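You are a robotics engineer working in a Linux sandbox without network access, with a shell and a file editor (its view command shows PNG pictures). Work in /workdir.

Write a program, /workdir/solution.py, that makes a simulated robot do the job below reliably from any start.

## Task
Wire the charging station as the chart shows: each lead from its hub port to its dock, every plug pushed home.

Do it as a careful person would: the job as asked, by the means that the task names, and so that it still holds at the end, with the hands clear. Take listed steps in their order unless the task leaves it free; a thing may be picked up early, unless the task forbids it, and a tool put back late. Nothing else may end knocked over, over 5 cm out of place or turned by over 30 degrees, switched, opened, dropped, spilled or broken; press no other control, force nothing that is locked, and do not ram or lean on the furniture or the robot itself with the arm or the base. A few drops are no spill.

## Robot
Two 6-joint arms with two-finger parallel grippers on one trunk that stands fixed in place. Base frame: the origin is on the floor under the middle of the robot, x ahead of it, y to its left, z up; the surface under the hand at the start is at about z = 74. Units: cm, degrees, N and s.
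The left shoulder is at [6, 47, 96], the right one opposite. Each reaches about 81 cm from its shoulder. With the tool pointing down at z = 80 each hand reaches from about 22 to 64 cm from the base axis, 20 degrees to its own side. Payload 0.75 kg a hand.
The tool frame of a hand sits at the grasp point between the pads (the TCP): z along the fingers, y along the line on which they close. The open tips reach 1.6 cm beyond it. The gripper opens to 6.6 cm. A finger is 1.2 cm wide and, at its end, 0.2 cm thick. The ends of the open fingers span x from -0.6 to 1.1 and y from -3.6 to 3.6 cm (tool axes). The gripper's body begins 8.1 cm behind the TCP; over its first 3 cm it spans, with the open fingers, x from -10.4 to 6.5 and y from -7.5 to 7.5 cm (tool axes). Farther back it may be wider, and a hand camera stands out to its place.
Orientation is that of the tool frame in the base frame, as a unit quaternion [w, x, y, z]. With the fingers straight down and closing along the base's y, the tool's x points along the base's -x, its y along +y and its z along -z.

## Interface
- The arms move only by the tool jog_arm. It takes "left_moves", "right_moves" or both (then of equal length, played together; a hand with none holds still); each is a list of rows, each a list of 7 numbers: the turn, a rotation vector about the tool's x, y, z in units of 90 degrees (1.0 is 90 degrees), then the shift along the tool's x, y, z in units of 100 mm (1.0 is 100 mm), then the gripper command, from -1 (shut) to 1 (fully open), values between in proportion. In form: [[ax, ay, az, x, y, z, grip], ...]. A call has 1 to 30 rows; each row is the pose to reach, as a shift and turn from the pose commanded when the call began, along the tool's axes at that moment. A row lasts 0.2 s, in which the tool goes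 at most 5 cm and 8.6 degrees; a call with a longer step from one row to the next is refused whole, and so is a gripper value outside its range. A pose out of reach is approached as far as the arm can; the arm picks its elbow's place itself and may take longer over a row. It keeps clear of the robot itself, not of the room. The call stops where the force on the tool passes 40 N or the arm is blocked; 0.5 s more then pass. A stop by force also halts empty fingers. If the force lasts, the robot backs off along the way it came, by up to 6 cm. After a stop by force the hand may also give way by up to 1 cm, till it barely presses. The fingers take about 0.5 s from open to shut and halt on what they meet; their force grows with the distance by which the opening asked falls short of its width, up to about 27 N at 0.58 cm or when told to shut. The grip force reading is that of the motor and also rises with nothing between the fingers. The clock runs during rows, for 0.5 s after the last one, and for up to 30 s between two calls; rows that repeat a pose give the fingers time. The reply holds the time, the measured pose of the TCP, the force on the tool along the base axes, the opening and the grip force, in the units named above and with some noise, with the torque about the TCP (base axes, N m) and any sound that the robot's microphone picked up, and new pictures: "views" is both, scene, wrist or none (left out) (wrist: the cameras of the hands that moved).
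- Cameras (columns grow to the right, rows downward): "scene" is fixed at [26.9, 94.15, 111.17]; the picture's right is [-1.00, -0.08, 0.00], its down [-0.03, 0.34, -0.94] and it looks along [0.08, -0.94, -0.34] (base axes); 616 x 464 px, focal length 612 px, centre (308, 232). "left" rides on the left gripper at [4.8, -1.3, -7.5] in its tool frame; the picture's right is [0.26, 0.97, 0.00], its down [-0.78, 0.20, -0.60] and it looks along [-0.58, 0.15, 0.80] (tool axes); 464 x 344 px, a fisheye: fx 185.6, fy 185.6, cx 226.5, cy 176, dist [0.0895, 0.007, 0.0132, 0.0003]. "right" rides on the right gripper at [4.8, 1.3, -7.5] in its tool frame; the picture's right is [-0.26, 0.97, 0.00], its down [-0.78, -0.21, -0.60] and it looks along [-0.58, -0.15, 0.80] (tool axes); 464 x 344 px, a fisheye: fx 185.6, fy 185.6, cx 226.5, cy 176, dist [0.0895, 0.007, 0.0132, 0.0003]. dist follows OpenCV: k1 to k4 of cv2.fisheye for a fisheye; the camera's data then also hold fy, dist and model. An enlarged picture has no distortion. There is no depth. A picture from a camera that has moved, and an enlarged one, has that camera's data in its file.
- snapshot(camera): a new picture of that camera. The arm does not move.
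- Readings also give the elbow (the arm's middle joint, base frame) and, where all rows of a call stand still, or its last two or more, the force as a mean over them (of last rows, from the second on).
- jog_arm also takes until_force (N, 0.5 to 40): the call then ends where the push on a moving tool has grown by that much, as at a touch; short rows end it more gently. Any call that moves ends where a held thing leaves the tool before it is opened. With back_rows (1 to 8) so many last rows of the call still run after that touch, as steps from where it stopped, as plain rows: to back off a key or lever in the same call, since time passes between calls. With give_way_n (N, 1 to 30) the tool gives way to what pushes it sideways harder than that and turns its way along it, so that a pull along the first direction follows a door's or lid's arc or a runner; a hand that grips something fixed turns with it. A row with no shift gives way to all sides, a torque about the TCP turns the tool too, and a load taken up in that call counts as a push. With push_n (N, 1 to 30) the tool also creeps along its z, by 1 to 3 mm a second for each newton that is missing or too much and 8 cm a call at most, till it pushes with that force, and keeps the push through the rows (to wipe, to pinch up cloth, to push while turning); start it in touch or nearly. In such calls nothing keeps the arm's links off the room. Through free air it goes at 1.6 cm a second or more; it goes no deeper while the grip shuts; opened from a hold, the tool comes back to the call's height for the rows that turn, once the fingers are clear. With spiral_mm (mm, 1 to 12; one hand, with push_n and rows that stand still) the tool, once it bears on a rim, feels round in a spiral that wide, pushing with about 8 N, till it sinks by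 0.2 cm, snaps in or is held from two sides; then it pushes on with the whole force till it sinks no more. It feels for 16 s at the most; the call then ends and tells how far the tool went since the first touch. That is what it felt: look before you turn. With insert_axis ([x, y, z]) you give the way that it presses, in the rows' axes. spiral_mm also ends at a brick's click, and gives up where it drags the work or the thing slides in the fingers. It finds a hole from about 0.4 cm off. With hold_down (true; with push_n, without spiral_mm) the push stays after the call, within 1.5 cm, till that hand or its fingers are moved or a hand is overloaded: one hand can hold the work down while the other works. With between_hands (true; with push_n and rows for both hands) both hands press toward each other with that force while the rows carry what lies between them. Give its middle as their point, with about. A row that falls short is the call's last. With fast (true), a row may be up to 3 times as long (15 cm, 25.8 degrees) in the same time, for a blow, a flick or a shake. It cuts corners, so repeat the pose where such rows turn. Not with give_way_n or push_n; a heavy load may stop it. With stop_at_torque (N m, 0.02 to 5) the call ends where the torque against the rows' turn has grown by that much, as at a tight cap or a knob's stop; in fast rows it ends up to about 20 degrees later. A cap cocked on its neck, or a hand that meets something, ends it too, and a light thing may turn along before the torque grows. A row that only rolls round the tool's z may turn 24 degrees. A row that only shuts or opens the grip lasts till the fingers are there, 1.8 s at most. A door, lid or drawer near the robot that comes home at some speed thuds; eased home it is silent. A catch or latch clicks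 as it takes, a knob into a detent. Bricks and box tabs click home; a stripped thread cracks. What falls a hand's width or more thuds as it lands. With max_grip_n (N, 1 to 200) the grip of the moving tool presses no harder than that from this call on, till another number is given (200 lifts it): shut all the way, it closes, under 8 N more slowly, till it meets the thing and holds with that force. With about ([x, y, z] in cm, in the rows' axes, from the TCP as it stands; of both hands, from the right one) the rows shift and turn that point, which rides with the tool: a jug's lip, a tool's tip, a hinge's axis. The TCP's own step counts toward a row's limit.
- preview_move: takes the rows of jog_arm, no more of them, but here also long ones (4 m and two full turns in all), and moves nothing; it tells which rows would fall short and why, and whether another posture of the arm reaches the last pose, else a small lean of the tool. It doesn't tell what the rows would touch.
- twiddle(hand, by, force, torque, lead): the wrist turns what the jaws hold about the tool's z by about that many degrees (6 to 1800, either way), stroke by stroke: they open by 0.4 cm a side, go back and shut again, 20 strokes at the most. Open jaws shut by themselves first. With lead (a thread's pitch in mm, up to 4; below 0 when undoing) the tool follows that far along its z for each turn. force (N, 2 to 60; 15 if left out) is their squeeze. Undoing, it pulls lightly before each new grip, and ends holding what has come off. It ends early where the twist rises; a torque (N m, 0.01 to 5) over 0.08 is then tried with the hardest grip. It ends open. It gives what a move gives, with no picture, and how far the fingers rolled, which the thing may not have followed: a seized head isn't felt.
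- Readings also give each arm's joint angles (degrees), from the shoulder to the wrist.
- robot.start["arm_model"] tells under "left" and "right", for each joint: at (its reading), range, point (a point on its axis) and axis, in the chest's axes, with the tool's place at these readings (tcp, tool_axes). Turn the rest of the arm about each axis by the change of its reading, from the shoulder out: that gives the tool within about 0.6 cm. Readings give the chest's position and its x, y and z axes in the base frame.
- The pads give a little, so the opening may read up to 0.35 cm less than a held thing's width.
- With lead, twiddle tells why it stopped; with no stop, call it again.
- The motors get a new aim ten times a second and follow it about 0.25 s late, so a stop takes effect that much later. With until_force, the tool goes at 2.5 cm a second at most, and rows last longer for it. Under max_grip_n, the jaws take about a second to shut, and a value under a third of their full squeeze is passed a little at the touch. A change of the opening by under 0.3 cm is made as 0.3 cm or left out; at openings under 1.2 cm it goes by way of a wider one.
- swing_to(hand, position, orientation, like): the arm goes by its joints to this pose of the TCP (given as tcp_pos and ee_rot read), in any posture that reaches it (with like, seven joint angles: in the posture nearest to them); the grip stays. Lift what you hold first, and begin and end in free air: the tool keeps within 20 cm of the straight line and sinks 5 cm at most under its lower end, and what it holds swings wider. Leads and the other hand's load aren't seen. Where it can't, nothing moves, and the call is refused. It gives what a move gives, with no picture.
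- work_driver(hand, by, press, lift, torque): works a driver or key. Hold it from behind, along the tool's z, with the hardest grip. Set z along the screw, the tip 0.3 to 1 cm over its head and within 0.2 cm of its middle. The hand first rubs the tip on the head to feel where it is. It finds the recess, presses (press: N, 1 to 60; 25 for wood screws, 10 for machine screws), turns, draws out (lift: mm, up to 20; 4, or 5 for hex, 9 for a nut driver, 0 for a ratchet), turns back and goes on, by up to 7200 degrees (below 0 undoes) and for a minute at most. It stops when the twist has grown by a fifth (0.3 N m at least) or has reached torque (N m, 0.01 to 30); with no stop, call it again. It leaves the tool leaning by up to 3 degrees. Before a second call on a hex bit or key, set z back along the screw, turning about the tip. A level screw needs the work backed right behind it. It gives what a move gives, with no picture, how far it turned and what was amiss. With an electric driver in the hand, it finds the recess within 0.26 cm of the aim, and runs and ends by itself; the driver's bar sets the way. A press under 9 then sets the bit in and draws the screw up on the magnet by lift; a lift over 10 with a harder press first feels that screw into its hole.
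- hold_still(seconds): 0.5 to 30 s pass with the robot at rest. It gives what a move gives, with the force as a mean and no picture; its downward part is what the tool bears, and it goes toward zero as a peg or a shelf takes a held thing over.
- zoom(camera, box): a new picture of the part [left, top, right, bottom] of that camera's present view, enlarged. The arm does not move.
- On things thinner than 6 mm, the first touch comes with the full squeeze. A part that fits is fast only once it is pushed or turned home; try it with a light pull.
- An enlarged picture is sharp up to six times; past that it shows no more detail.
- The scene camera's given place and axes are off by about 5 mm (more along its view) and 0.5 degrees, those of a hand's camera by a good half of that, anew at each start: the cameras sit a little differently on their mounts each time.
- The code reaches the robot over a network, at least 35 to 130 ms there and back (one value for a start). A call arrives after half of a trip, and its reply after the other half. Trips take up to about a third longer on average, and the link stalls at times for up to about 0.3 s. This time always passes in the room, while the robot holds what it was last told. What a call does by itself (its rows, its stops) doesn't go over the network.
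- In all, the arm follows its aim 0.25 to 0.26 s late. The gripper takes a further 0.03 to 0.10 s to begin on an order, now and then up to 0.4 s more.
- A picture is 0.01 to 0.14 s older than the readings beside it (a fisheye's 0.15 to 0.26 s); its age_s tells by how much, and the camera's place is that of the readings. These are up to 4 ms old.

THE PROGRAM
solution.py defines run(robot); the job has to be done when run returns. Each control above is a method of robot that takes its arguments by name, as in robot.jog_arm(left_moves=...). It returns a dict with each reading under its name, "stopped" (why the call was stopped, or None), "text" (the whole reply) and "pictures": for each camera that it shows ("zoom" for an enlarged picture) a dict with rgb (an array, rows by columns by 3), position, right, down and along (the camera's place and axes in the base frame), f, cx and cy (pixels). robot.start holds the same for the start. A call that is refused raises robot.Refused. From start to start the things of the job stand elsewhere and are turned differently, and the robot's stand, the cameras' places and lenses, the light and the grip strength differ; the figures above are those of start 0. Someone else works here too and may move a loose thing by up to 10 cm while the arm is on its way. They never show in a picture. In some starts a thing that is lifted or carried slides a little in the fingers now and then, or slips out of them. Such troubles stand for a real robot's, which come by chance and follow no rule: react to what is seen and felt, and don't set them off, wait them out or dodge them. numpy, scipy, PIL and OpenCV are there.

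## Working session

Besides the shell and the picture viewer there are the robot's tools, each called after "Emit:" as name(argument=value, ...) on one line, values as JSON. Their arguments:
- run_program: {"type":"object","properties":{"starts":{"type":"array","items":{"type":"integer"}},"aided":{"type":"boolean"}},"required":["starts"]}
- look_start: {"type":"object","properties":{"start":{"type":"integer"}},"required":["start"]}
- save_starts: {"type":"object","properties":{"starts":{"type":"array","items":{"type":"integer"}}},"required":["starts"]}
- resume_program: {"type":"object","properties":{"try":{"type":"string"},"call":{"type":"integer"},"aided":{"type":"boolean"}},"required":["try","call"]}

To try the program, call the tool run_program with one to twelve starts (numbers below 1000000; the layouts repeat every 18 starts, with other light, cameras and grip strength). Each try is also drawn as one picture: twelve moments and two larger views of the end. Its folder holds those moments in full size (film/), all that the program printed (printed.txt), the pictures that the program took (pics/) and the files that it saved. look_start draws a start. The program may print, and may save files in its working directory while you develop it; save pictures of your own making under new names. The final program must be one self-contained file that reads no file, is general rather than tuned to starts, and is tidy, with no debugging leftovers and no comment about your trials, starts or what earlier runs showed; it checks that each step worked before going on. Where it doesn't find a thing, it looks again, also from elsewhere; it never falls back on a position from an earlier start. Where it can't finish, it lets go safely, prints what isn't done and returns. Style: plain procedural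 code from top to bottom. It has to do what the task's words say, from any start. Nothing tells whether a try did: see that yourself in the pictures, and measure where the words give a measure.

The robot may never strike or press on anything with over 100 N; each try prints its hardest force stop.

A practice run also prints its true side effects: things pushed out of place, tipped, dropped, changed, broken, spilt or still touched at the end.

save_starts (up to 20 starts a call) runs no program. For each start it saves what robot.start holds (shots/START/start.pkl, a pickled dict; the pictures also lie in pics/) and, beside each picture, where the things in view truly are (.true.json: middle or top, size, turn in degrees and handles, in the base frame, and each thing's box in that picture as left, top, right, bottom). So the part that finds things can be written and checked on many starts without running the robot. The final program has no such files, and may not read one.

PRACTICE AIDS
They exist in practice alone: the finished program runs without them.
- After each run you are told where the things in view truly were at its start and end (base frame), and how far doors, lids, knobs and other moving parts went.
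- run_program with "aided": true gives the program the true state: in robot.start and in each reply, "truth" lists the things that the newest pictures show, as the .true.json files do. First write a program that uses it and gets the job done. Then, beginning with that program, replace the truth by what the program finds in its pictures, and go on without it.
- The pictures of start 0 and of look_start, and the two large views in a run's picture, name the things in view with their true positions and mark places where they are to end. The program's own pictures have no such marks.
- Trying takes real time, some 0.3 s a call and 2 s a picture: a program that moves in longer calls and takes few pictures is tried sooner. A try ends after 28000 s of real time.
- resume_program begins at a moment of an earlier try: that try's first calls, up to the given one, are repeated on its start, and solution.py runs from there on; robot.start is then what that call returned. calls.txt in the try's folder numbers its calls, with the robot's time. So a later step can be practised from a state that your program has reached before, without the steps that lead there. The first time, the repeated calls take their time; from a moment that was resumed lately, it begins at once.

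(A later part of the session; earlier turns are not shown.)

```bash
cd /workdir && cat src/p1.py
```

```text
"""Wire the charging station as its chart shows.

The hand cameras find the hub, the docks and the chart. Each plug is then picked off the table,
lined up with its port by eye and pushed home. Lengths are in cm, angles in degrees, forces in N.
"""
from types import SimpleNamespace

import cv2
import numpy as np
from scipy.ndimage import gaussian_filter, gaussian_filter1d, map_coordinates
from scipy.optimize import least_squares, linear_sum_assignment
from scipy.spatial.transform import Rotation

TABLE = 74.0
UP = np.array([0.0, 0.0, 1.0])

# The arm: its links, and for each joint the half width of its friction band, the usual offset
# of that band from the command, and its stiffness in N m per degree.
UPPER_ARM, FOREARM, HAND_LENGTH, CRANK = 30.594, 30.0, 20.0, 11.31
FRICTION = np.array([0.15, 0.78, 0.28, 0.22, 0.15, 0.15])
SAG = np.array([0.0, 0.68, 0.0, 0.0, 0.3, 0.0])
STIFFNESS = np.array([1.47, 4.6, 3.8, 1.17, 5.0, 0.15])
FULL_GAP = 6.6
# A finger in the tool frame, with y counted from its pad: the outline of its tip as the hand
# camera sees it, and its whole hull.
FINGERTIP = np.array([(1.08, 1.03, 0), (0.82, 0.16, 1.6), (0.82, 0, 1.6), (-0.19, 0, 1.6), (-0.75, 0.15, 0)])
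FINGER = np.vstack([FINGERTIP, [(-2.7, 0.68, -5.5), (-2.7, 3, -5.5), (2.6, 0.55, -3.9), (2.4, 2.7, -3.7),
                                (3.1, 0.75, -5.5), (3.1, 3, -5.5), (2.7, 0.75, -6.6), (2.7, 3, -6.6)]])

# A plug's frame sits at the front of its body, with x toward the tip. Bodies are length, width
# and height; ports are half width and half height.
BODY = dict(wide=(2.8, 1.7, 1.0), slim=(2.8, 1.3, 0.9), barrel=(2.9, 1.2, 1.2))
TIP = dict(wide=1.0, slim=0.8, barrel=1.0)
PORT = dict(wide=(0.663, 0.289), slim=(0.48, 0.181), barrel=(0.325, 0.325))
PORT_HEIGHT = 2.4
HUB_PORTS = (6.0, 2.0, -2.0, -6.0)

# For each lead its hue, and the mix of red, green and blue that sets it off from grey.
HUE = dict(red=356.0, orange=22.0, yellow=48.0, green=142.0)
TINT = dict(red=(1, -0.7, -0.3), orange=(1, -0.3, -0.7), yellow=(0.6, 0.4, -1), green=(-0.8, 1, -0.2))


class Setback(Exception):
    """A step did not work out; the hands are cleared and it may be tried again."""


# ---------------------------------------------------------------- geometry

def turn(axes, angles):
    return Rotation.from_euler(axes, angles, degrees=True).as_matrix()


def rotvec(R):
    return Rotation.from_matrix(R).as_rotvec(degrees=True)


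def from_rotvec(v):
    return Rotation.from_rotvec(v, degrees=True).as_matrix()


def angle_between(R0, R1):
    return np.linalg.norm(rotvec(R0.T @ R1))


def heading_of(R):
    return np.degrees(np.arctan2(R[1, 0], R[0, 0]))


def tool_axes(pitch, heading=0.0):
    """The tool pointing down, with the fingers tipped forward by pitch."""
    return turn('ZY', [heading, 180 - pitch])


def blend(start, end, share):
    (p0, R0), (p1, R1) = start, end
    return p0 + (p1 - p0) * share, R0 @ from_rotvec(rotvec(R0.T @ R1) * share)


def unit(v):
    return v / (np.linalg.norm(v, axis=-1, keepdims=True) + 1e-9)


def robust(misfit):
    """Misfits made to count for less and less beyond 1."""
    return np.sign(misfit) * np.sqrt(np.log1p(misfit ** 2))


# ---------------------------------------------------------------- arms

def joints_for(hand, p, R):
    wrist = p - HAND_LENGTH * R[:, 2] - hand.shoulder
    elbow = np.arccos(np.clip((wrist @ wrist - UPPER_ARM ** 2 - FOREARM ** 2) / (2 * UPPER_ARM * FOREARM), -1, 1))
    lift = (np.arctan2(np.hypot(wrist[0], wrist[1]), wrist[2])
            - np.arctan2(FOREARM * np.sin(elbow), UPPER_ARM + FOREARM * np.cos(elbow)))
    waist, lift, elbow = np.degrees([np.arctan2(wrist[1], wrist[0]), lift, elbow])
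    rest = Rotation.from_matrix(turn('ZY', [waist, lift + elbow]).T @ R).as_euler('ZYZ', degrees=True)
    return np.r_[waist, lift - CRANK, elbow + CRANK, rest]


def pose_for(hand, q):
    forearm = turn('ZY', [q[0], q[1] + q[2]])
    R = forearm @ turn('ZYZ', q[3:])
    upper_arm = turn('ZY', [q[0], q[1] + CRANK])
    return hand.shoulder + UPPER_ARM * upper_arm[:, 2] + FOREARM * forearm[:, 2] + HAND_LENGTH * R[:, 2], R


def leeway(hand, p, R):
    """Roughly how many degrees the arm has left at this read pose before a limit or a straight wrist."""
    q = joints_for(hand, p, R)
    return min(70 - q[1], (q[2] - 20) / 2, 170 - q[2], (120 - abs(q[3])) / 3,
               (q[4] - 10) / 2, (122 - q[4]) / 2, (170 - abs(q[5])) / 2)


def joint_bend(hand, q, force):
    """By how much each joint gives way under a force on the tool."""
    p = pose_for(hand, q)[0]
    levers = np.array([pose_for(hand, q + step)[0] - p for step in 0.01 * np.eye(6)]) / 0.01
    return np.degrees(levers @ force) / 100 / STIFFNESS


def take_reading(hand, reply):
    w, x, y, z = reply[hand.side + '_ee_rot']
    hand.pos = np.array(reply[hand.side + '_tcp_pos'], float)
    hand.read = Rotation.from_quat([x, y, z, w]).as_matrix()
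    hand.gap = reply[hand.side + '_finger_gap']
    hand.squeeze = reply[hand.side + '_gripper_force']


def new_hand(robot, side):
    """The state of one hand. Its tool is truly turned by lean from where it is read, and its
    camera truly sits off by mount; both are measured from pictures."""
    shoulder = np.add(robot.start['chest position'], robot.start['arm_model'][side]['point'][1])
    hand = SimpleNamespace(robot=robot, side=side, sign=1 if side == 'left' else -1, shoulder=shoulder,
                           opening=FULL_GAP, sag=SAG.copy(), lean=np.eye(3), usual_lean=np.eye(3),
                           mount=np.zeros(3), snapped=False)
    take_reading(hand, robot.start)
    hand.aim = hand.pos, hand.read
    hand.lens = robot.start['pictures'][side]
    hand.camera_at = hand.read.T @ (hand.lens['position'] - hand.pos)
    hand.camera_axes = hand.read.T @ axes_of(hand.lens)
    return hand


def true_axes(hand):
    return hand.read @ hand.lean


def play(hand, poses):
    """Command these poses one after the other. A stop raises a Setback."""
    path = [hand.aim]
    for pose in poses:
        last = path[-1]
        count = int(max(np.linalg.norm(pose[0] - last[0]) / 4.8, angle_between(last[1], pose[1]) / 8.3)) + 1
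        path += [blend(last, pose, (k + 1) / count) for k in range(count)]
    for first in range(1, len(path), 30):
        p0, R0 = hand.aim
        part = path[first:first + 30]
        rows = [[*(rotvec(R0.T @ R) / 90), *(R0.T @ (p - p0) / 10), 2 * hand.opening / FULL_GAP - 1] for p, R in part]
        reply = hand.robot.jog_arm(**{hand.side + '_moves': np.array(rows).tolist()}, views='none')
        take_reading(hand, reply)
        trace(hand, reply)  #D
        hand.snapped |= 'snap' in reply['text']
        hand.aim = part[-1]
        if reply['stopped'] or 'now the measured' in reply['text']:
            hand.aim = hand.pos, hand.read
            raise Setback(reply['stopped'] or 'the arm fell short')


def path_to(hand, goal, step):
    """Joint angles from here to the goal: along a straight line, unless that would flip the wrist."""
    here = hand.pos, hand.read
    count = int(max(np.linalg.norm(goal[0] - hand.pos) / step, angle_between(hand.read, goal[1]) / 7)) + 1
    q = np.array([joints_for(hand, *blend(here, goal, k / count)) for k in range(count + 1)])
    smooth = np.abs(np.diff(q, axis=0)).max() < 25 and q[:, 4].min() > min(12, q[0, 4], q[-1, 4]) - 1
    return q if smooth else np.linspace(q[0], q[-1], count + 1)


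def go(hand, p, R, step=3.5, rest=0):
    """Bring the tool to a pose. Each joint is aimed past its friction, whose band is learned on the way."""
    q = path_to(hand, (np.asarray(p, float), R @ hand.lean.T), step)
    way = np.sign(np.diff(q, axis=0))
    aims = np.where(np.ptp(q, axis=0) < 0.06, joints_for(hand, *hand.aim), q[1:] - hand.sag + way * FRICTION)
    play(hand, [pose_for(hand, aim) for aim in [*aims] + [aims[-1]] * rest])
    reached = joints_for(hand, hand.pos, hand.read)
    offset = reached - aims[-1]
    moved = (reached - q[-2]) * way[-1] > 0.15
    hand.sag = np.where(moved, 0.4 * hand.sag + 0.6 * (offset + way[-1] * FRICTION),
                        np.clip(hand.sag, offset - FRICTION, offset + FRICTION)).clip(-2, 2)


def press(hand, p, R, force):
    """Tense the arm at a pose so that the tool presses straight along this force."""
    R = R @ hand.lean.T
    q = joints_for(hand, p, R)
    way = np.sign(joints_for(hand, p + 0.1 * unit(force), R) - q)
    play(hand, [pose_for(hand, q - hand.sag + way * FRICTION + joint_bend(hand, q, force))])


def relax(hand):
    play(hand, [pose_for(hand, joints_for(hand, hand.pos, hand.read) - hand.sag)] * 2)


def set_fingers(hand, opening):
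    hand.opening = opening
    play(hand, [hand.aim] * 3)


# ---------------------------------------------------------------- cameras

def axes_of(camera):
    u, _, vt = np.linalg.svd(np.column_stack([camera['right'], camera['down'], camera['along']]))
    return u @ vt


def fisheye_radius(angle, dist):
    return angle * np.polyval([*dist[::-1], 1], angle ** 2)


def project(pic, points):
    v = (np.asarray(points, float) - pic.at) @ pic.axes
    if pic.dist is None:
        scale = 1 / np.maximum(v[..., 2], 0.1)
    else:
        radius = np.hypot(v[..., 0], v[..., 1]) + 1e-9
        scale = fisheye_radius(np.arctan2(radius, v[..., 2]), pic.dist) / radius
    return pic.centre + pic.f * scale[..., None] * v[..., :2]


def rays(pic, pixels):
    v = (np.asarray(pixels, float) - pic.centre) / pic.f
    radius = np.linalg.norm(v, axis=-1, keepdims=True) + 1e-9
    if pic.dist is None:
        angle = np.arctan(radius)
    else:
        angles = np.linspace(0, 1.6, 800)
        angle = np.interp(radius, fisheye_radius(angles, pic.dist), angles)
    return np.concatenate([np.sin(angle) * v / radius, np.cos(angle)], -1) @ pic.axes.T


def sample(image, pixels, outside=0):
    pixels = pixels.astype(np.float32)
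    return cv2.remap(image.astype(np.float32), pixels[..., 0], pixels[..., 1], cv2.INTER_LINEAR,
                     borderValue=(outside,) * 3)


def camera_model(hand, lens, at, axes):
    """A camera that is read at this place, put where it truly is."""
    fix = true_axes(hand) @ hand.read.T
    return SimpleNamespace(at=hand.pos + fix @ (at - hand.pos) + true_axes(hand) @ hand.mount, axes=fix @ axes,
                           f=lens['f'], centre=np.array([lens['cx'], lens['cy']]),
                           dist=lens['dist'] if lens.get('model') == 'fisheye' else None)


def on_finger(hand, points, side):
    return (points + [0, hand.gap / 2, 0]) * [1, side, 1]


def develop(hand, shot):
    """A picture with its true camera, its colours balanced, and masks of the leads and the fingers."""
    pic = camera_model(hand, shot, shot['position'], axes_of(shot))
    pic.raw = shot['rgb'].astype(np.float32)
    some = pic.raw[::4, ::4].reshape(-1, 3)
    grey = some[(some.max(1) > 70) & (some.max(1) < 250) & (np.ptp(some, axis=1) < 0.3 * some.max(1))]
    cast = np.median(grey / grey.mean(1, keepdims=True), 0) if len(grey) > 100 else np.ones(3, np.float32)
    pic.rgb = pic.raw / cast
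    hue, saturation, value = cv2.split(cv2.cvtColor(cv2.GaussianBlur(pic.rgb, (0, 0), 0.8) / 255, cv2.COLOR_RGB2HSV))
    chroma = saturation * value
    apart = {colour: np.abs((hue - h + 180) % 360 - 180) for colour, h in HUE.items()}
    nearest = np.min(list(apart.values()), 0)
    pic.lead = {}
    for colour in HUE:
        mask = (apart[colour] <= nearest) & (nearest < 35) & (saturation > 0.33) & (chroma > 0.07)
        pic.lead[colour] = mask & (chroma > 0.42 * np.percentile(chroma[mask], 75)) if mask.any() else mask
    pic.finger = {}
    for side in (-1, 1):
        corners = project(pic, hand.pos + on_finger(hand, FINGER, side) @ true_axes(hand).T)
        pic.finger[side] = np.zeros(hue.shape, np.uint8)
        cv2.fillConvexPoly(pic.finger[side], cv2.convexHull(corners.clip(-5000, 5000).astype(np.int32)), 1)
    leads = (np.any(list(pic.lead.values()), 0) & (chroma > 0.18)).astype(np.uint8)
    leads = cv2.morphologyEx(leads, cv2.MORPH_OPEN, np.ones((3, 3), np.uint8))
    pic.hidden = cv2.dilate(leads | pic.finger[-1] | pic.finger[1], np.ones((7, 7), np.uint8))
    keep(hand, shot, pic)  #D
    return pic


def wide_view(hand):
    return develop(hand, hand.robot.snapshot(camera=hand.side)['pictures'][hand.side])


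def close_view(hand, point, size):
    """An enlarged picture of a square of that many pixels round a point."""
    camera = camera_model(hand, hand.lens, hand.pos + hand.read @ hand.camera_at, hand.read @ hand.camera_axes)
    limit = np.array(hand.lens['rgb'].shape[1::-1]) - size
    corner = np.clip(project(camera, point) - size / 2, 0, limit)
    reply = hand.robot.zoom(camera=hand.side, box=np.r_[corner, corner + size].tolist())
    return develop(hand, reply['pictures']['zoom'])
```

```bash
cd /workdir && cat src/p2.py src/p3.py
```

```text
# ---------------------------------------------------------------- fitting edge models

def chain(points, facing, dark=0):
    """Edges through these points, each as start, end, the way its face looks, and whether
    the dark side is known (1 or -1 for the side)."""
    return [[*a, *b, *facing, dark] for a, b in zip(points, points[1:])]


def port_edges(kind, y=0.0):
    w, h = PORT[kind]
    if kind == 'barrel':
        rim = [(1.023 * w * np.cos(a), 1.023 * h * np.sin(a)) for a in np.linspace(0, 2 * np.pi, 13)]
    else:
        rim = [(-w, -h), (w, -h), (w, h), (-w, h), (-w, -h)]
    return chain([(0, y + a, b) for a, b in rim], (-1, 0, 0), -1)


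def box_edges(kind):
    """The hub (kind 'wide') or a dock, seen from the middle of its ports, with x into the box."""
    front = (-1, 0, 0)
    if kind == 'wide':
        edges = chain([(0.09, -8.44, -2.23), (0.09, 8.44, -2.23)], front)
        edges += chain([(0.09, -8.8, -1.93), (0.09, -8.8, 1.62), (0.09, 8.8, 1.62), (0.09, 8.8, -1.93)], front)
        edges += chain([(6.59, -8.44, 1.57), (6.59, 8.44, 1.57)], UP)
        for y in (-8.94, 8.94):
            edges += chain([(0.6, y, 1.57), (6.1, y, 1.57)], UP)
        for y in HUB_PORTS:
            edges += port_edges(kind, y)
        return np.array(edges)
    edges = chain([(0.15, -4.2, -2.5), (0.15, 4.2, -2.5)], front)
    edges += chain([(0.07, -4.5, 0.91), (0.07, 4.5, 0.91)], front)
    edges += chain([(x, y, 1.76) for x, y in [(0.07, -4.5), (0.07, 4.5), (6.64, 4.5), (6.64, -4.5), (0.07, -4.5)]], UP)
    for y in (-4.48, 4.48):
        edges += chain([(0.12, y, -2.3), (0.07, y, 1.76)], front)
    return np.array(edges + port_edges(kind))


def visible_pieces(pic, edges, p, R):
    """Cut the edges that face the camera into pieces of some 14 pixels: starts, ends, dark sides."""
    eye = (pic.at - p) @ R
    pieces = []
    for edge in edges:
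        a, b, facing = edge[:3], edge[3:6], edge[6:9]
        if unit(eye - (a + b) / 2) @ facing > 0.15:
            length = max(np.linalg.norm(project(pic, p + R @ a) - project(pic, p + R @ b)), 6)
            cuts = np.linspace(1.5 / length, 1 - 1.5 / length, int(np.clip(round(length / 14), 1, 60)) + 1)
            pieces += [[*(a + (b - a) * s), *(a + (b - a) * t), edge[9]] for s, t in zip(cuts, cuts[1:])]
    pieces = np.reshape(pieces, (-1, 7))
    return pieces[:, :3], pieces[:, 3:6], pieces[:, 6]


def find_steps(pic, a, b, dark, reach):
    """Look across each piece for a step in colour: its pixel, the way across, and its strength."""
    normal = unit((b - a) @ [[0, 1], [-1, 0]])
    offsets = np.arange(-reach - 3, reach + 3.01, 0.5)
    along = a[:, None] + (b - a)[:, None] * ((np.arange(8) + 0.5) / 8)[:, None]
    grid = along[:, :, None] + normal[:, None, None] * offsets[:, None]
    profile = sample(pic.raw, grid.reshape(-1, len(offsets), 2)).reshape(len(a), 8, -1, 3).mean(1)
    slope = 2 * gaussian_filter1d(profile, 1.6 if reach < 5 else 2.4, axis=1, order=1)[:, 5:-5]
    offsets, known = offsets[5:-5], dark[:, None] != 0
    size = np.where(known, np.maximum(slope.sum(2) * dark[:, None] / 3 ** 0.5, 0), np.linalg.norm(slope, axis=2))
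    peak = (size >= np.roll(size, 1, 1)) & (size >= np.roll(size, -1, 1))
    merit = np.where(known, size, np.minimum(size, 10)) * np.exp(-0.5 * (offsets / reach) ** 2) * peak
    k = merit.argmax(1).clip(1, len(offsets) - 2)
    before, top, after = (size[np.arange(len(a)), k + d] for d in (-1, 0, 1))
    shift = offsets[k] + 0.25 * np.clip((before - after) / np.minimum(before - 2 * top + after, -1e-6), -1, 1)
    pixels = (a + b) / 2 + normal * shift[:, None]
    inside = ((pixels > 5) & (pixels < np.array(pic.raw.shape[1::-1]) - 6)).all(1)
    return pixels, normal, top * inside


def fit_edges(pic, edges, p0, R0, reaches, doubt=(3.0, 2.0)):
    """Fit an edge model to a picture, from a guess that is good to about doubt (degrees, cm).
    Gives its pose and the share of its edges that were found."""
    def pose(x):
        return p0 + x[3:], from_rotvec(x[:3]) @ R0

    def misfit(x):
        p, R = pose(x)
        return ((project(pic, p + (a + b) / 2 @ R.T) - pixels) * normal).sum(1) * weight

    def cost(x):
        return np.r_[robust(misfit(x) * 5 / reach), x / np.repeat(doubt, 3)]

    x = np.zeros(6)
    for reach in reaches:
        p, R = pose(x)
        a, b, dark = visible_pieces(pic, edges, p, R)
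        if len(a) < 6:
            return p0, R0, 0.0
        pixels, normal, strength = find_steps(pic, project(pic, p + a @ R.T), project(pic, p + b @ R.T), dark, reach)
        strength = strength * (sample(pic.hidden, pixels[None])[0] == 0)
        weight = np.clip((strength - 0.5) / 2, 0, 1) * np.where(dark != 0, 1.5, 1)
        x = least_squares(cost, x, x_scale=[3, 3, 3, 1, 1, 1], max_nfev=25).x
    found = (np.abs(misfit(x)) < weight) * np.minimum(weight, 1)
    draw_edges(pic, edges, *pose(x), pixels, found)  #D
    return *pose(x), np.average(found, weights=1 + 3 * np.abs(dark))


def calibrate_camera(hand):
    """Find where the camera sits from where the open fingertips appear."""
    R = true_axes(hand)
    pic = close_view(hand, hand.pos + 1.2 * R[:, 2], 180)
    pic.hidden[:] = 0
    edges = [edge for side in (-1, 1) for edge in chain(on_finger(hand, FINGERTIP, side), -UP, side)]
    p, _, score = fit_edges(pic, np.array(edges), hand.pos, R, (30, 20, 12, 6, 3), doubt=(0.02, 0.6))
    shift = R.T @ (hand.pos - p)
    note('mount', hand.side, (hand.mount + shift).round(2), round(score, 2))  #D
    if score < 0.6 or np.linalg.norm(shift) > 1.2:
        return False
    hand.mount += shift
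    return True


# ---------------------------------------------------------------- hub and docks

def edge_maps(pic):
    """For each of twelve directions, how near each pixel is to an edge that runs across it."""
    smooth = cv2.GaussianBlur(pic.raw, (0, 0), 1.2)
    gx, gy = cv2.Sobel(smooth, -1, 1, 0) / 8, cv2.Sobel(smooth, -1, 0, 1) / 8
    xx, yy, xy = (gx * gx).sum(2), (gy * gy).sum(2), (gx * gy).sum(2)
    strength = np.clip((np.sqrt(xx + yy) - 0.7) / 2, 0, 1) * (1 - pic.hidden)
    angle = np.arctan2(2 * xy, xx - yy)
    disc = cv2.getStructuringElement(cv2.MORPH_ELLIPSE, (7, 7))
    maps = [strength * np.clip(4 * np.cos(angle - k * np.pi / 6) - 3, 0, 1) for k in range(12)]
    return np.array([cv2.GaussianBlur(cv2.dilate(cv2.GaussianBlur(m, (0, 0), 1.2), disc), (0, 0), 1.5) for m in maps])


def find_port(pic, p, R, kind, radius):
    """The clearest port-shaped patch on a box's face within radius of p, and how clear it is."""
    steps = np.arange(-int((radius + 1.2) * 30), int((radius + 1.2) * 30) + 1) / 30
    y, z = np.meshgrid(steps, steps)
    pixels = project(pic, p + y[..., None] * R[:, 1] + z[..., None] * R[:, 2])
    face = sample(cv2.GaussianBlur(pic.raw, (0, 0), 0.7), pixels)
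    seen = (sample(pic.hidden, pixels, 1) == 0).astype(np.float32)
    a, b = np.meshgrid(np.arange(-33, 34) / 30, np.arange(-33, 34) / 30)
    w, h = PORT[kind]
    outside = np.hypot(a, b) - w if kind == 'barrel' else np.maximum(np.abs(a) - w, np.abs(b) - h)

    def statistics(region):
        kernel = region.astype(np.float32) / region.sum()
        share = cv2.filter2D(seen, -1, kernel) + 1e-6
        mean = cv2.filter2D(face * seen[..., None], -1, kernel) / share[..., None]
        square = cv2.filter2D((face ** 2).sum(2) * seen, -1, kernel) / share
        return mean, np.maximum(square - (mean ** 2).sum(2), 0), share

    hole, hole_spread, hole_share = statistics(outside < -0.03)
    rim, rim_spread, rim_share = statistics((outside > 0.06) & (outside < 0.3))
    clear = np.linalg.norm(rim - hole, axis=2) / np.sqrt(rim_spread + 0.3 * hole_spread + 9)
    clear *= (hole_share > 0.6) & (rim_share > 0.5) & (np.hypot(y, z) < radius)
    best = np.unravel_index(clear.argmax(), clear.shape)
    return p + y[best] * R[:, 1] + z[best] * R[:, 2], clear[best]


def find_boxes(pic, kind, centre, half_depth, half_width, most):
    """Try a box's edges at all places round centre; gives the best fits as (score, position, axes)."""
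    maps, edges = edge_maps(pic), box_edges(kind)
    places = centre + np.stack(np.meshgrid(np.arange(-half_depth, half_depth, 0.3), np.arange(-half_width, half_width, 0.3),
                                           [-1.0, 0.0, 1.0]), -1).reshape(-1, 3)
    guesses = []
    for heading in (-10, -5, 0, 5, 10):
        R = turn('z', heading)
        a, b, dark = visible_pieces(pic, edges, centre, R)
        run = project(pic, centre + b @ R.T) - project(pic, centre + a @ R.T)
        way = np.round(np.arctan2(run[:, 1], run[:, 0]) * 12 / np.pi + 6).astype(int) % 12
        pixels = np.round(project(pic, places[:, None] + (a + b) / 2 @ R.T)).astype(int)
        inside = pixels.clip(0, np.array(maps.shape[:0:-1]) - 1)
        hits = maps[way, inside[..., 1], inside[..., 0]] * (inside == pixels).all(2)
        scores = np.average(hits, axis=1, weights=1 + 3 * np.abs(dark))
        guesses += [(scores[k], places[k], R) for k in np.argsort(-scores)[:300]]
    seeds = []
    for _, p, R in sorted(guesses, key=lambda guess: -guess[0]):
        near = [np.linalg.norm(p - q) for q, _ in seeds]
        if len(seeds) < most and min(near, default=9) > 0.7 and sum(d < 3 for d in near) < 3:
            seeds.append((p, R))
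    fits = [fit_edges(pic, edges, p, R, (10, 6, 3, 2)) for p, R in seeds]
    upright = [(score, p, R) for p, R, score in fits if R[2, 2] > 0.97 and abs(p[2] - centre[2]) < 3]
    return sorted(upright, key=lambda fit: -fit[0])


def straighten(hand, p, R, axes):
    """A box was seen at p and R but truly has these axes: correct the hand's lean, and give p anew."""
    fix = axes @ R.T
    hand.lean = hand.read.T @ fix @ true_axes(hand)
    return hand.pos + fix @ (p - hand.pos)


def port_clearness(pic, p, R, kind):
    return min(find_port(pic, p + y * R[:, 1], R, kind, 0.15)[1] for y in (HUB_PORTS if kind == 'wide' else [0]))


def dock_label(pic, p, R):
    """The strip of a dock's top that bears its name, seen square on."""
    y, x = np.meshgrid(np.linspace(4.2, -4.2, 196), np.linspace(2.6, 0.4, 52))
    return sample(pic.rgb, project(pic, p + np.stack([x, y, np.full_like(x, 1.76)], -1) @ R.T))


# ---------------------------------------------------------------- the chart

def chart_bars(pic, row_x):
    """For each colour the longest bar behind the row, as the rays to its left and its right end."""
    bars = {}
    for colour, mask in pic.lead.items():
        count, labels = cv2.connectedComponents(mask.astype(np.uint8))
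        longest = 20
        for k in range(1, count):
            pixels = np.argwhere(labels == k)[:, ::-1]
            if len(pixels) < 25:
                continue
            middle = pixels.mean(0)
            way = np.linalg.eigh(np.cov(pixels.T))[1][:, 1]
            along, across = (pixels - middle) @ way, (pixels - middle) @ [-way[1], way[0]]
            ray = rays(pic, middle)
            behind = pic.at[0] + ray[0] * (TABLE - pic.at[2]) / min(ray[2], -0.01) > row_x + 10
            if behind and np.ptp(along) > max(longest, 4 * np.ptp(across)):
                longest = np.ptp(along)
                ends = rays(pic, middle + np.outer([along.min(), along.max()], way))
                bars[colour] = ends[np.argsort(-np.arctan2(ends[:, 1], ends[:, 0]))]
    return bars


def chart_rows(pic, bars):
    """For each colour the hub port that its bar starts from, counted from 0, and the label that it leads to."""
    ends = np.array(list(bars.values()))
    ranks = np.argsort(np.argsort(-ends[..., 2], axis=0), axis=0)
    sheet = np.stack([np.tile([0.0, 1.0], (len(bars), 1)), ranks], -1).reshape(-1, 2)
    pixels = project(pic, pic.at + ends).reshape(-1, 2)
    warp = cv2.findHomography(sheet, pixels)[0]
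    if warp is None or np.abs(cv2.perspectiveTransform(sheet[None], warp)[0] - pixels).max() > 6:
        return None
    rows = {}
    for colour, (port, line) in zip(bars, ranks):
        grid = np.stack(np.meshgrid(np.linspace(0.97, 1.76, 234), line + np.linspace(-0.34, 0.34, 78)), -1)
        label = cv2.perspectiveTransform(grid, warp)
        if label.min() < 0 or label.max() > len(pic.rgb):
            return None
        rows[colour] = port, sample(pic.rgb, label)
    return rows


def likeness(on_chart, on_dock):
    """How well a dock's name matches a label on the chart, up to 1."""
    label, name = (cv2.GaussianBlur(patch.mean(2), (0, 0), 1.5) for patch in (on_chart, on_dock))
    return max(cv2.matchTemplate(label, cv2.resize(name, None, fx=scale, fy=scale), cv2.TM_CCOEFF_NORMED).max()
               for scale in np.arange(0.88, 1.13, 0.03))


# ---------------------------------------------------------------- plugs

def plug_grid(heading, along, across):
    """Points round a plug: for each heading, all pairs of these offsets along and across it."""
    a, b = (v.ravel() for v in np.meshgrid(along, across))
    c, s = np.cos(np.radians(heading))[:, None], np.sin(np.radians(heading))[:, None]
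    return np.stack([a * c - b * s, a * s + b * c, 0 * a * c], -1)


def spot_plugs(pic, colour, low, high):
    """Plugs of this colour that lie on the table between two corners: rough pose, and thickness."""
    x, y = np.meshgrid(np.arange(low[0], high[0], 0.1), np.arange(low[1], high[1], 0.1))
    table = np.stack([x, y, np.full_like(x, TABLE + 0.6)], -1)
    mask = pic.lead[colour].astype(np.float32)
    top = (sample(mask, project(pic, table)) > 0.5).astype(np.uint8)
    thickness = 0.2 * cv2.distanceTransform(cv2.morphologyEx(top, cv2.MORPH_CLOSE, np.ones((3, 3))), cv2.DIST_L2, 5)
    count, labels = cv2.connectedComponents((thickness > 0.85).astype(np.uint8))
    headings = np.arange(-180, 180, 4.0)
    plugs = []
    for k in range(1, count):
        blob = labels == k
        widest = thickness[blob].max()
        middle = table[blob & (thickness > 0.75 * widest)].mean(0)

        def share(along, across):
            return sample(mask, project(pic, middle + plug_grid(headings, along, across)))

        body = share(np.linspace(-1.2, 1.2, 7), [-0.35, 0, 0.35]).mean(1)
        sides = share(np.linspace(-1, 1, 5), [-1.2, 1.2]).mean(1)
        tail = share(np.linspace(-3.4, -1.8, 6), [-0.15, 0, 0.15]).mean(1)
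        ahead = share(np.linspace(2.4, 3.4, 4), [-0.2, 0, 0.2]).mean(1)
        merit = gaussian_filter1d(body - sides + tail - ahead, 1.5, mode='wrap')
        if widest < 3.2 and merit.max() > 0.8:
            R = turn('z', headings[merit.argmax()])
            plugs.append(SimpleNamespace(p=middle + 1.4 * R[:, 0], R=R, thickness=widest, merit=merit.max()))
    return plugs


def lead_outline(pic, colour, ignore):
    """Points on the outline of a lead, to a fraction of a pixel, except where other things hide it."""
    mask = cv2.morphologyEx(pic.lead[colour].astype(np.uint8), cv2.MORPH_CLOSE, np.ones((3, 3)))
    contours = [c[:, 0] for c in cv2.findContours(mask, cv2.RETR_LIST, cv2.CHAIN_APPROX_NONE)[0] if len(c) > 40]
    others = np.any([pic.lead[c] for c in HUE if c != colour], 0).astype(np.uint8)
    others = cv2.dilate(cv2.morphologyEx(others, cv2.MORPH_OPEN, np.ones((5, 5))) | ignore, np.ones((7, 7)))
    points = np.vstack(contours + [np.zeros((1, 2), int)])[::2]
    points = points[(points.min(1) > 5) & (points.max(1) < len(mask) - 6) & (others[points[:, 1], points[:, 0]] == 0)]
    gy, gx = np.gradient(gaussian_filter(mask.astype(np.float32), 2.0))
    outward = -unit(np.stack([gx, gy], -1)[points[:, 1], points[:, 0]])
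    offsets = np.arange(-4, 4.01, 0.25)
    across = points[:, None] + offsets[:, None] * outward[:, None]
    tint = map_coordinates(gaussian_filter(pic.rgb @ TINT[colour], 0.7), [across[..., 1], across[..., 0]], order=1)
    drop = tint[:, :-4] - tint[:, 4:]
    weight = np.maximum(drop - 0.6 * drop.max(1, keepdims=True), 0) + 1e-9
    return points + outward * (weight @ offsets[2:-2] / weight.sum(1))[:, None]


def ray_gaps(eye, directions, starts, ends):
    """How near each ray comes to each line segment, and how far along the segment that is."""
    a, e = starts - eye, ends - starts
    ad, ed = directions @ a.T, directions @ e.T
    ee, ae, aa = (e * e).sum(1) - ed * ed, (a * e).sum(1) - ad * ed, (a * a).sum(1) - ad * ad
    t = np.clip(-ae / (ee + 1e-12), 0, 1)
    return np.sqrt(np.maximum(aa + 2 * t * ae + t * t * ee, 0)), t


def outline_misfit(eye, directions, kind):
    """By how much rays pass a plug: a rounded block with a cone behind it. Rays to the cable count 0."""
    length, width, height = BODY[kind]
    rounding = 0.2
    low, high = np.array([-length, -width / 2, -height / 2]) + rounding, np.array([0, width / 2, height / 2]) - rounding
    corners = np.array([[high[k] if i >> k & 1 else low[k] for k in range(3)] for i in range(8)])
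    first, second = np.array([(i, i | bit) for i in range(8) for bit in (1, 2, 4) if not i & bit]).T
    gap = ray_gaps(eye, directions, corners[first], corners[second])[0].min(1)
    t0, t1 = (low - eye) / directions, (high - eye) / directions
    through = np.minimum(t0, t1).max(1) < np.maximum(t0, t1).min(1)
    body = np.where(through, -gap, gap) - rounding
    gap, t = (v[:, 0] for v in ray_gaps(eye, directions, np.array([[-length, 0, 0]]), np.array([[-length - 1, 0, 0]])))
    cone = gap - (0.38 - 0.11 * t)
    return np.where((t > 0.93) & (cone < body), 0, np.minimum(body, cone))


def fit_plug(pic, colour, kind, p0, R0, doubt, ignore=0, scales=(0.2, 0.05, 0.015)):
    """Fit a plug to its outline, from a guess that is good to about doubt (three turns and three shifts
    in the plug's axes). Gives its pose, the length of outline that fits, and the share of it that does."""
    pixels = lead_outline(pic, colour, ignore)
    directions = rays(pic, pixels)
    near = np.linalg.norm(np.cross(p0 - 1.6 * R0[:, 0] - pic.at, directions), axis=1) < 2.9
    pixels, directions = pixels[near], directions[near]
    if len(pixels) < 20:
        return SimpleNamespace(p=p0, R=R0, kind=kind, length=0.0, share=0.0)

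    def pose(x):
        return p0 + R0 @ x[3:], R0 @ from_rotvec(x[:3])

    def misfit(x):
        p, R = pose(x)
        return outline_misfit((pic.at - p) @ R, directions @ R, kind)

    x = np.zeros(6)
    for scale in scales:
        x = least_squares(lambda x: np.r_[0.3 * robust(misfit(x) / scale), x / doubt], x, x_scale=doubt, max_nfev=30).x
    p, R = pose(x)
    gaps = np.abs(misfit(x))
    draw_points(pic, pixels, gaps)  #D
    good = ((gaps > 0) & (gaps < 0.025)).sum()
    return SimpleNamespace(p=p, R=R, kind=kind, length=2.2 * good * np.linalg.norm(p - pic.at) / pic.f,
                           share=good / max(((gaps > 0) & (gaps < 0.6)).sum(), 1))
```

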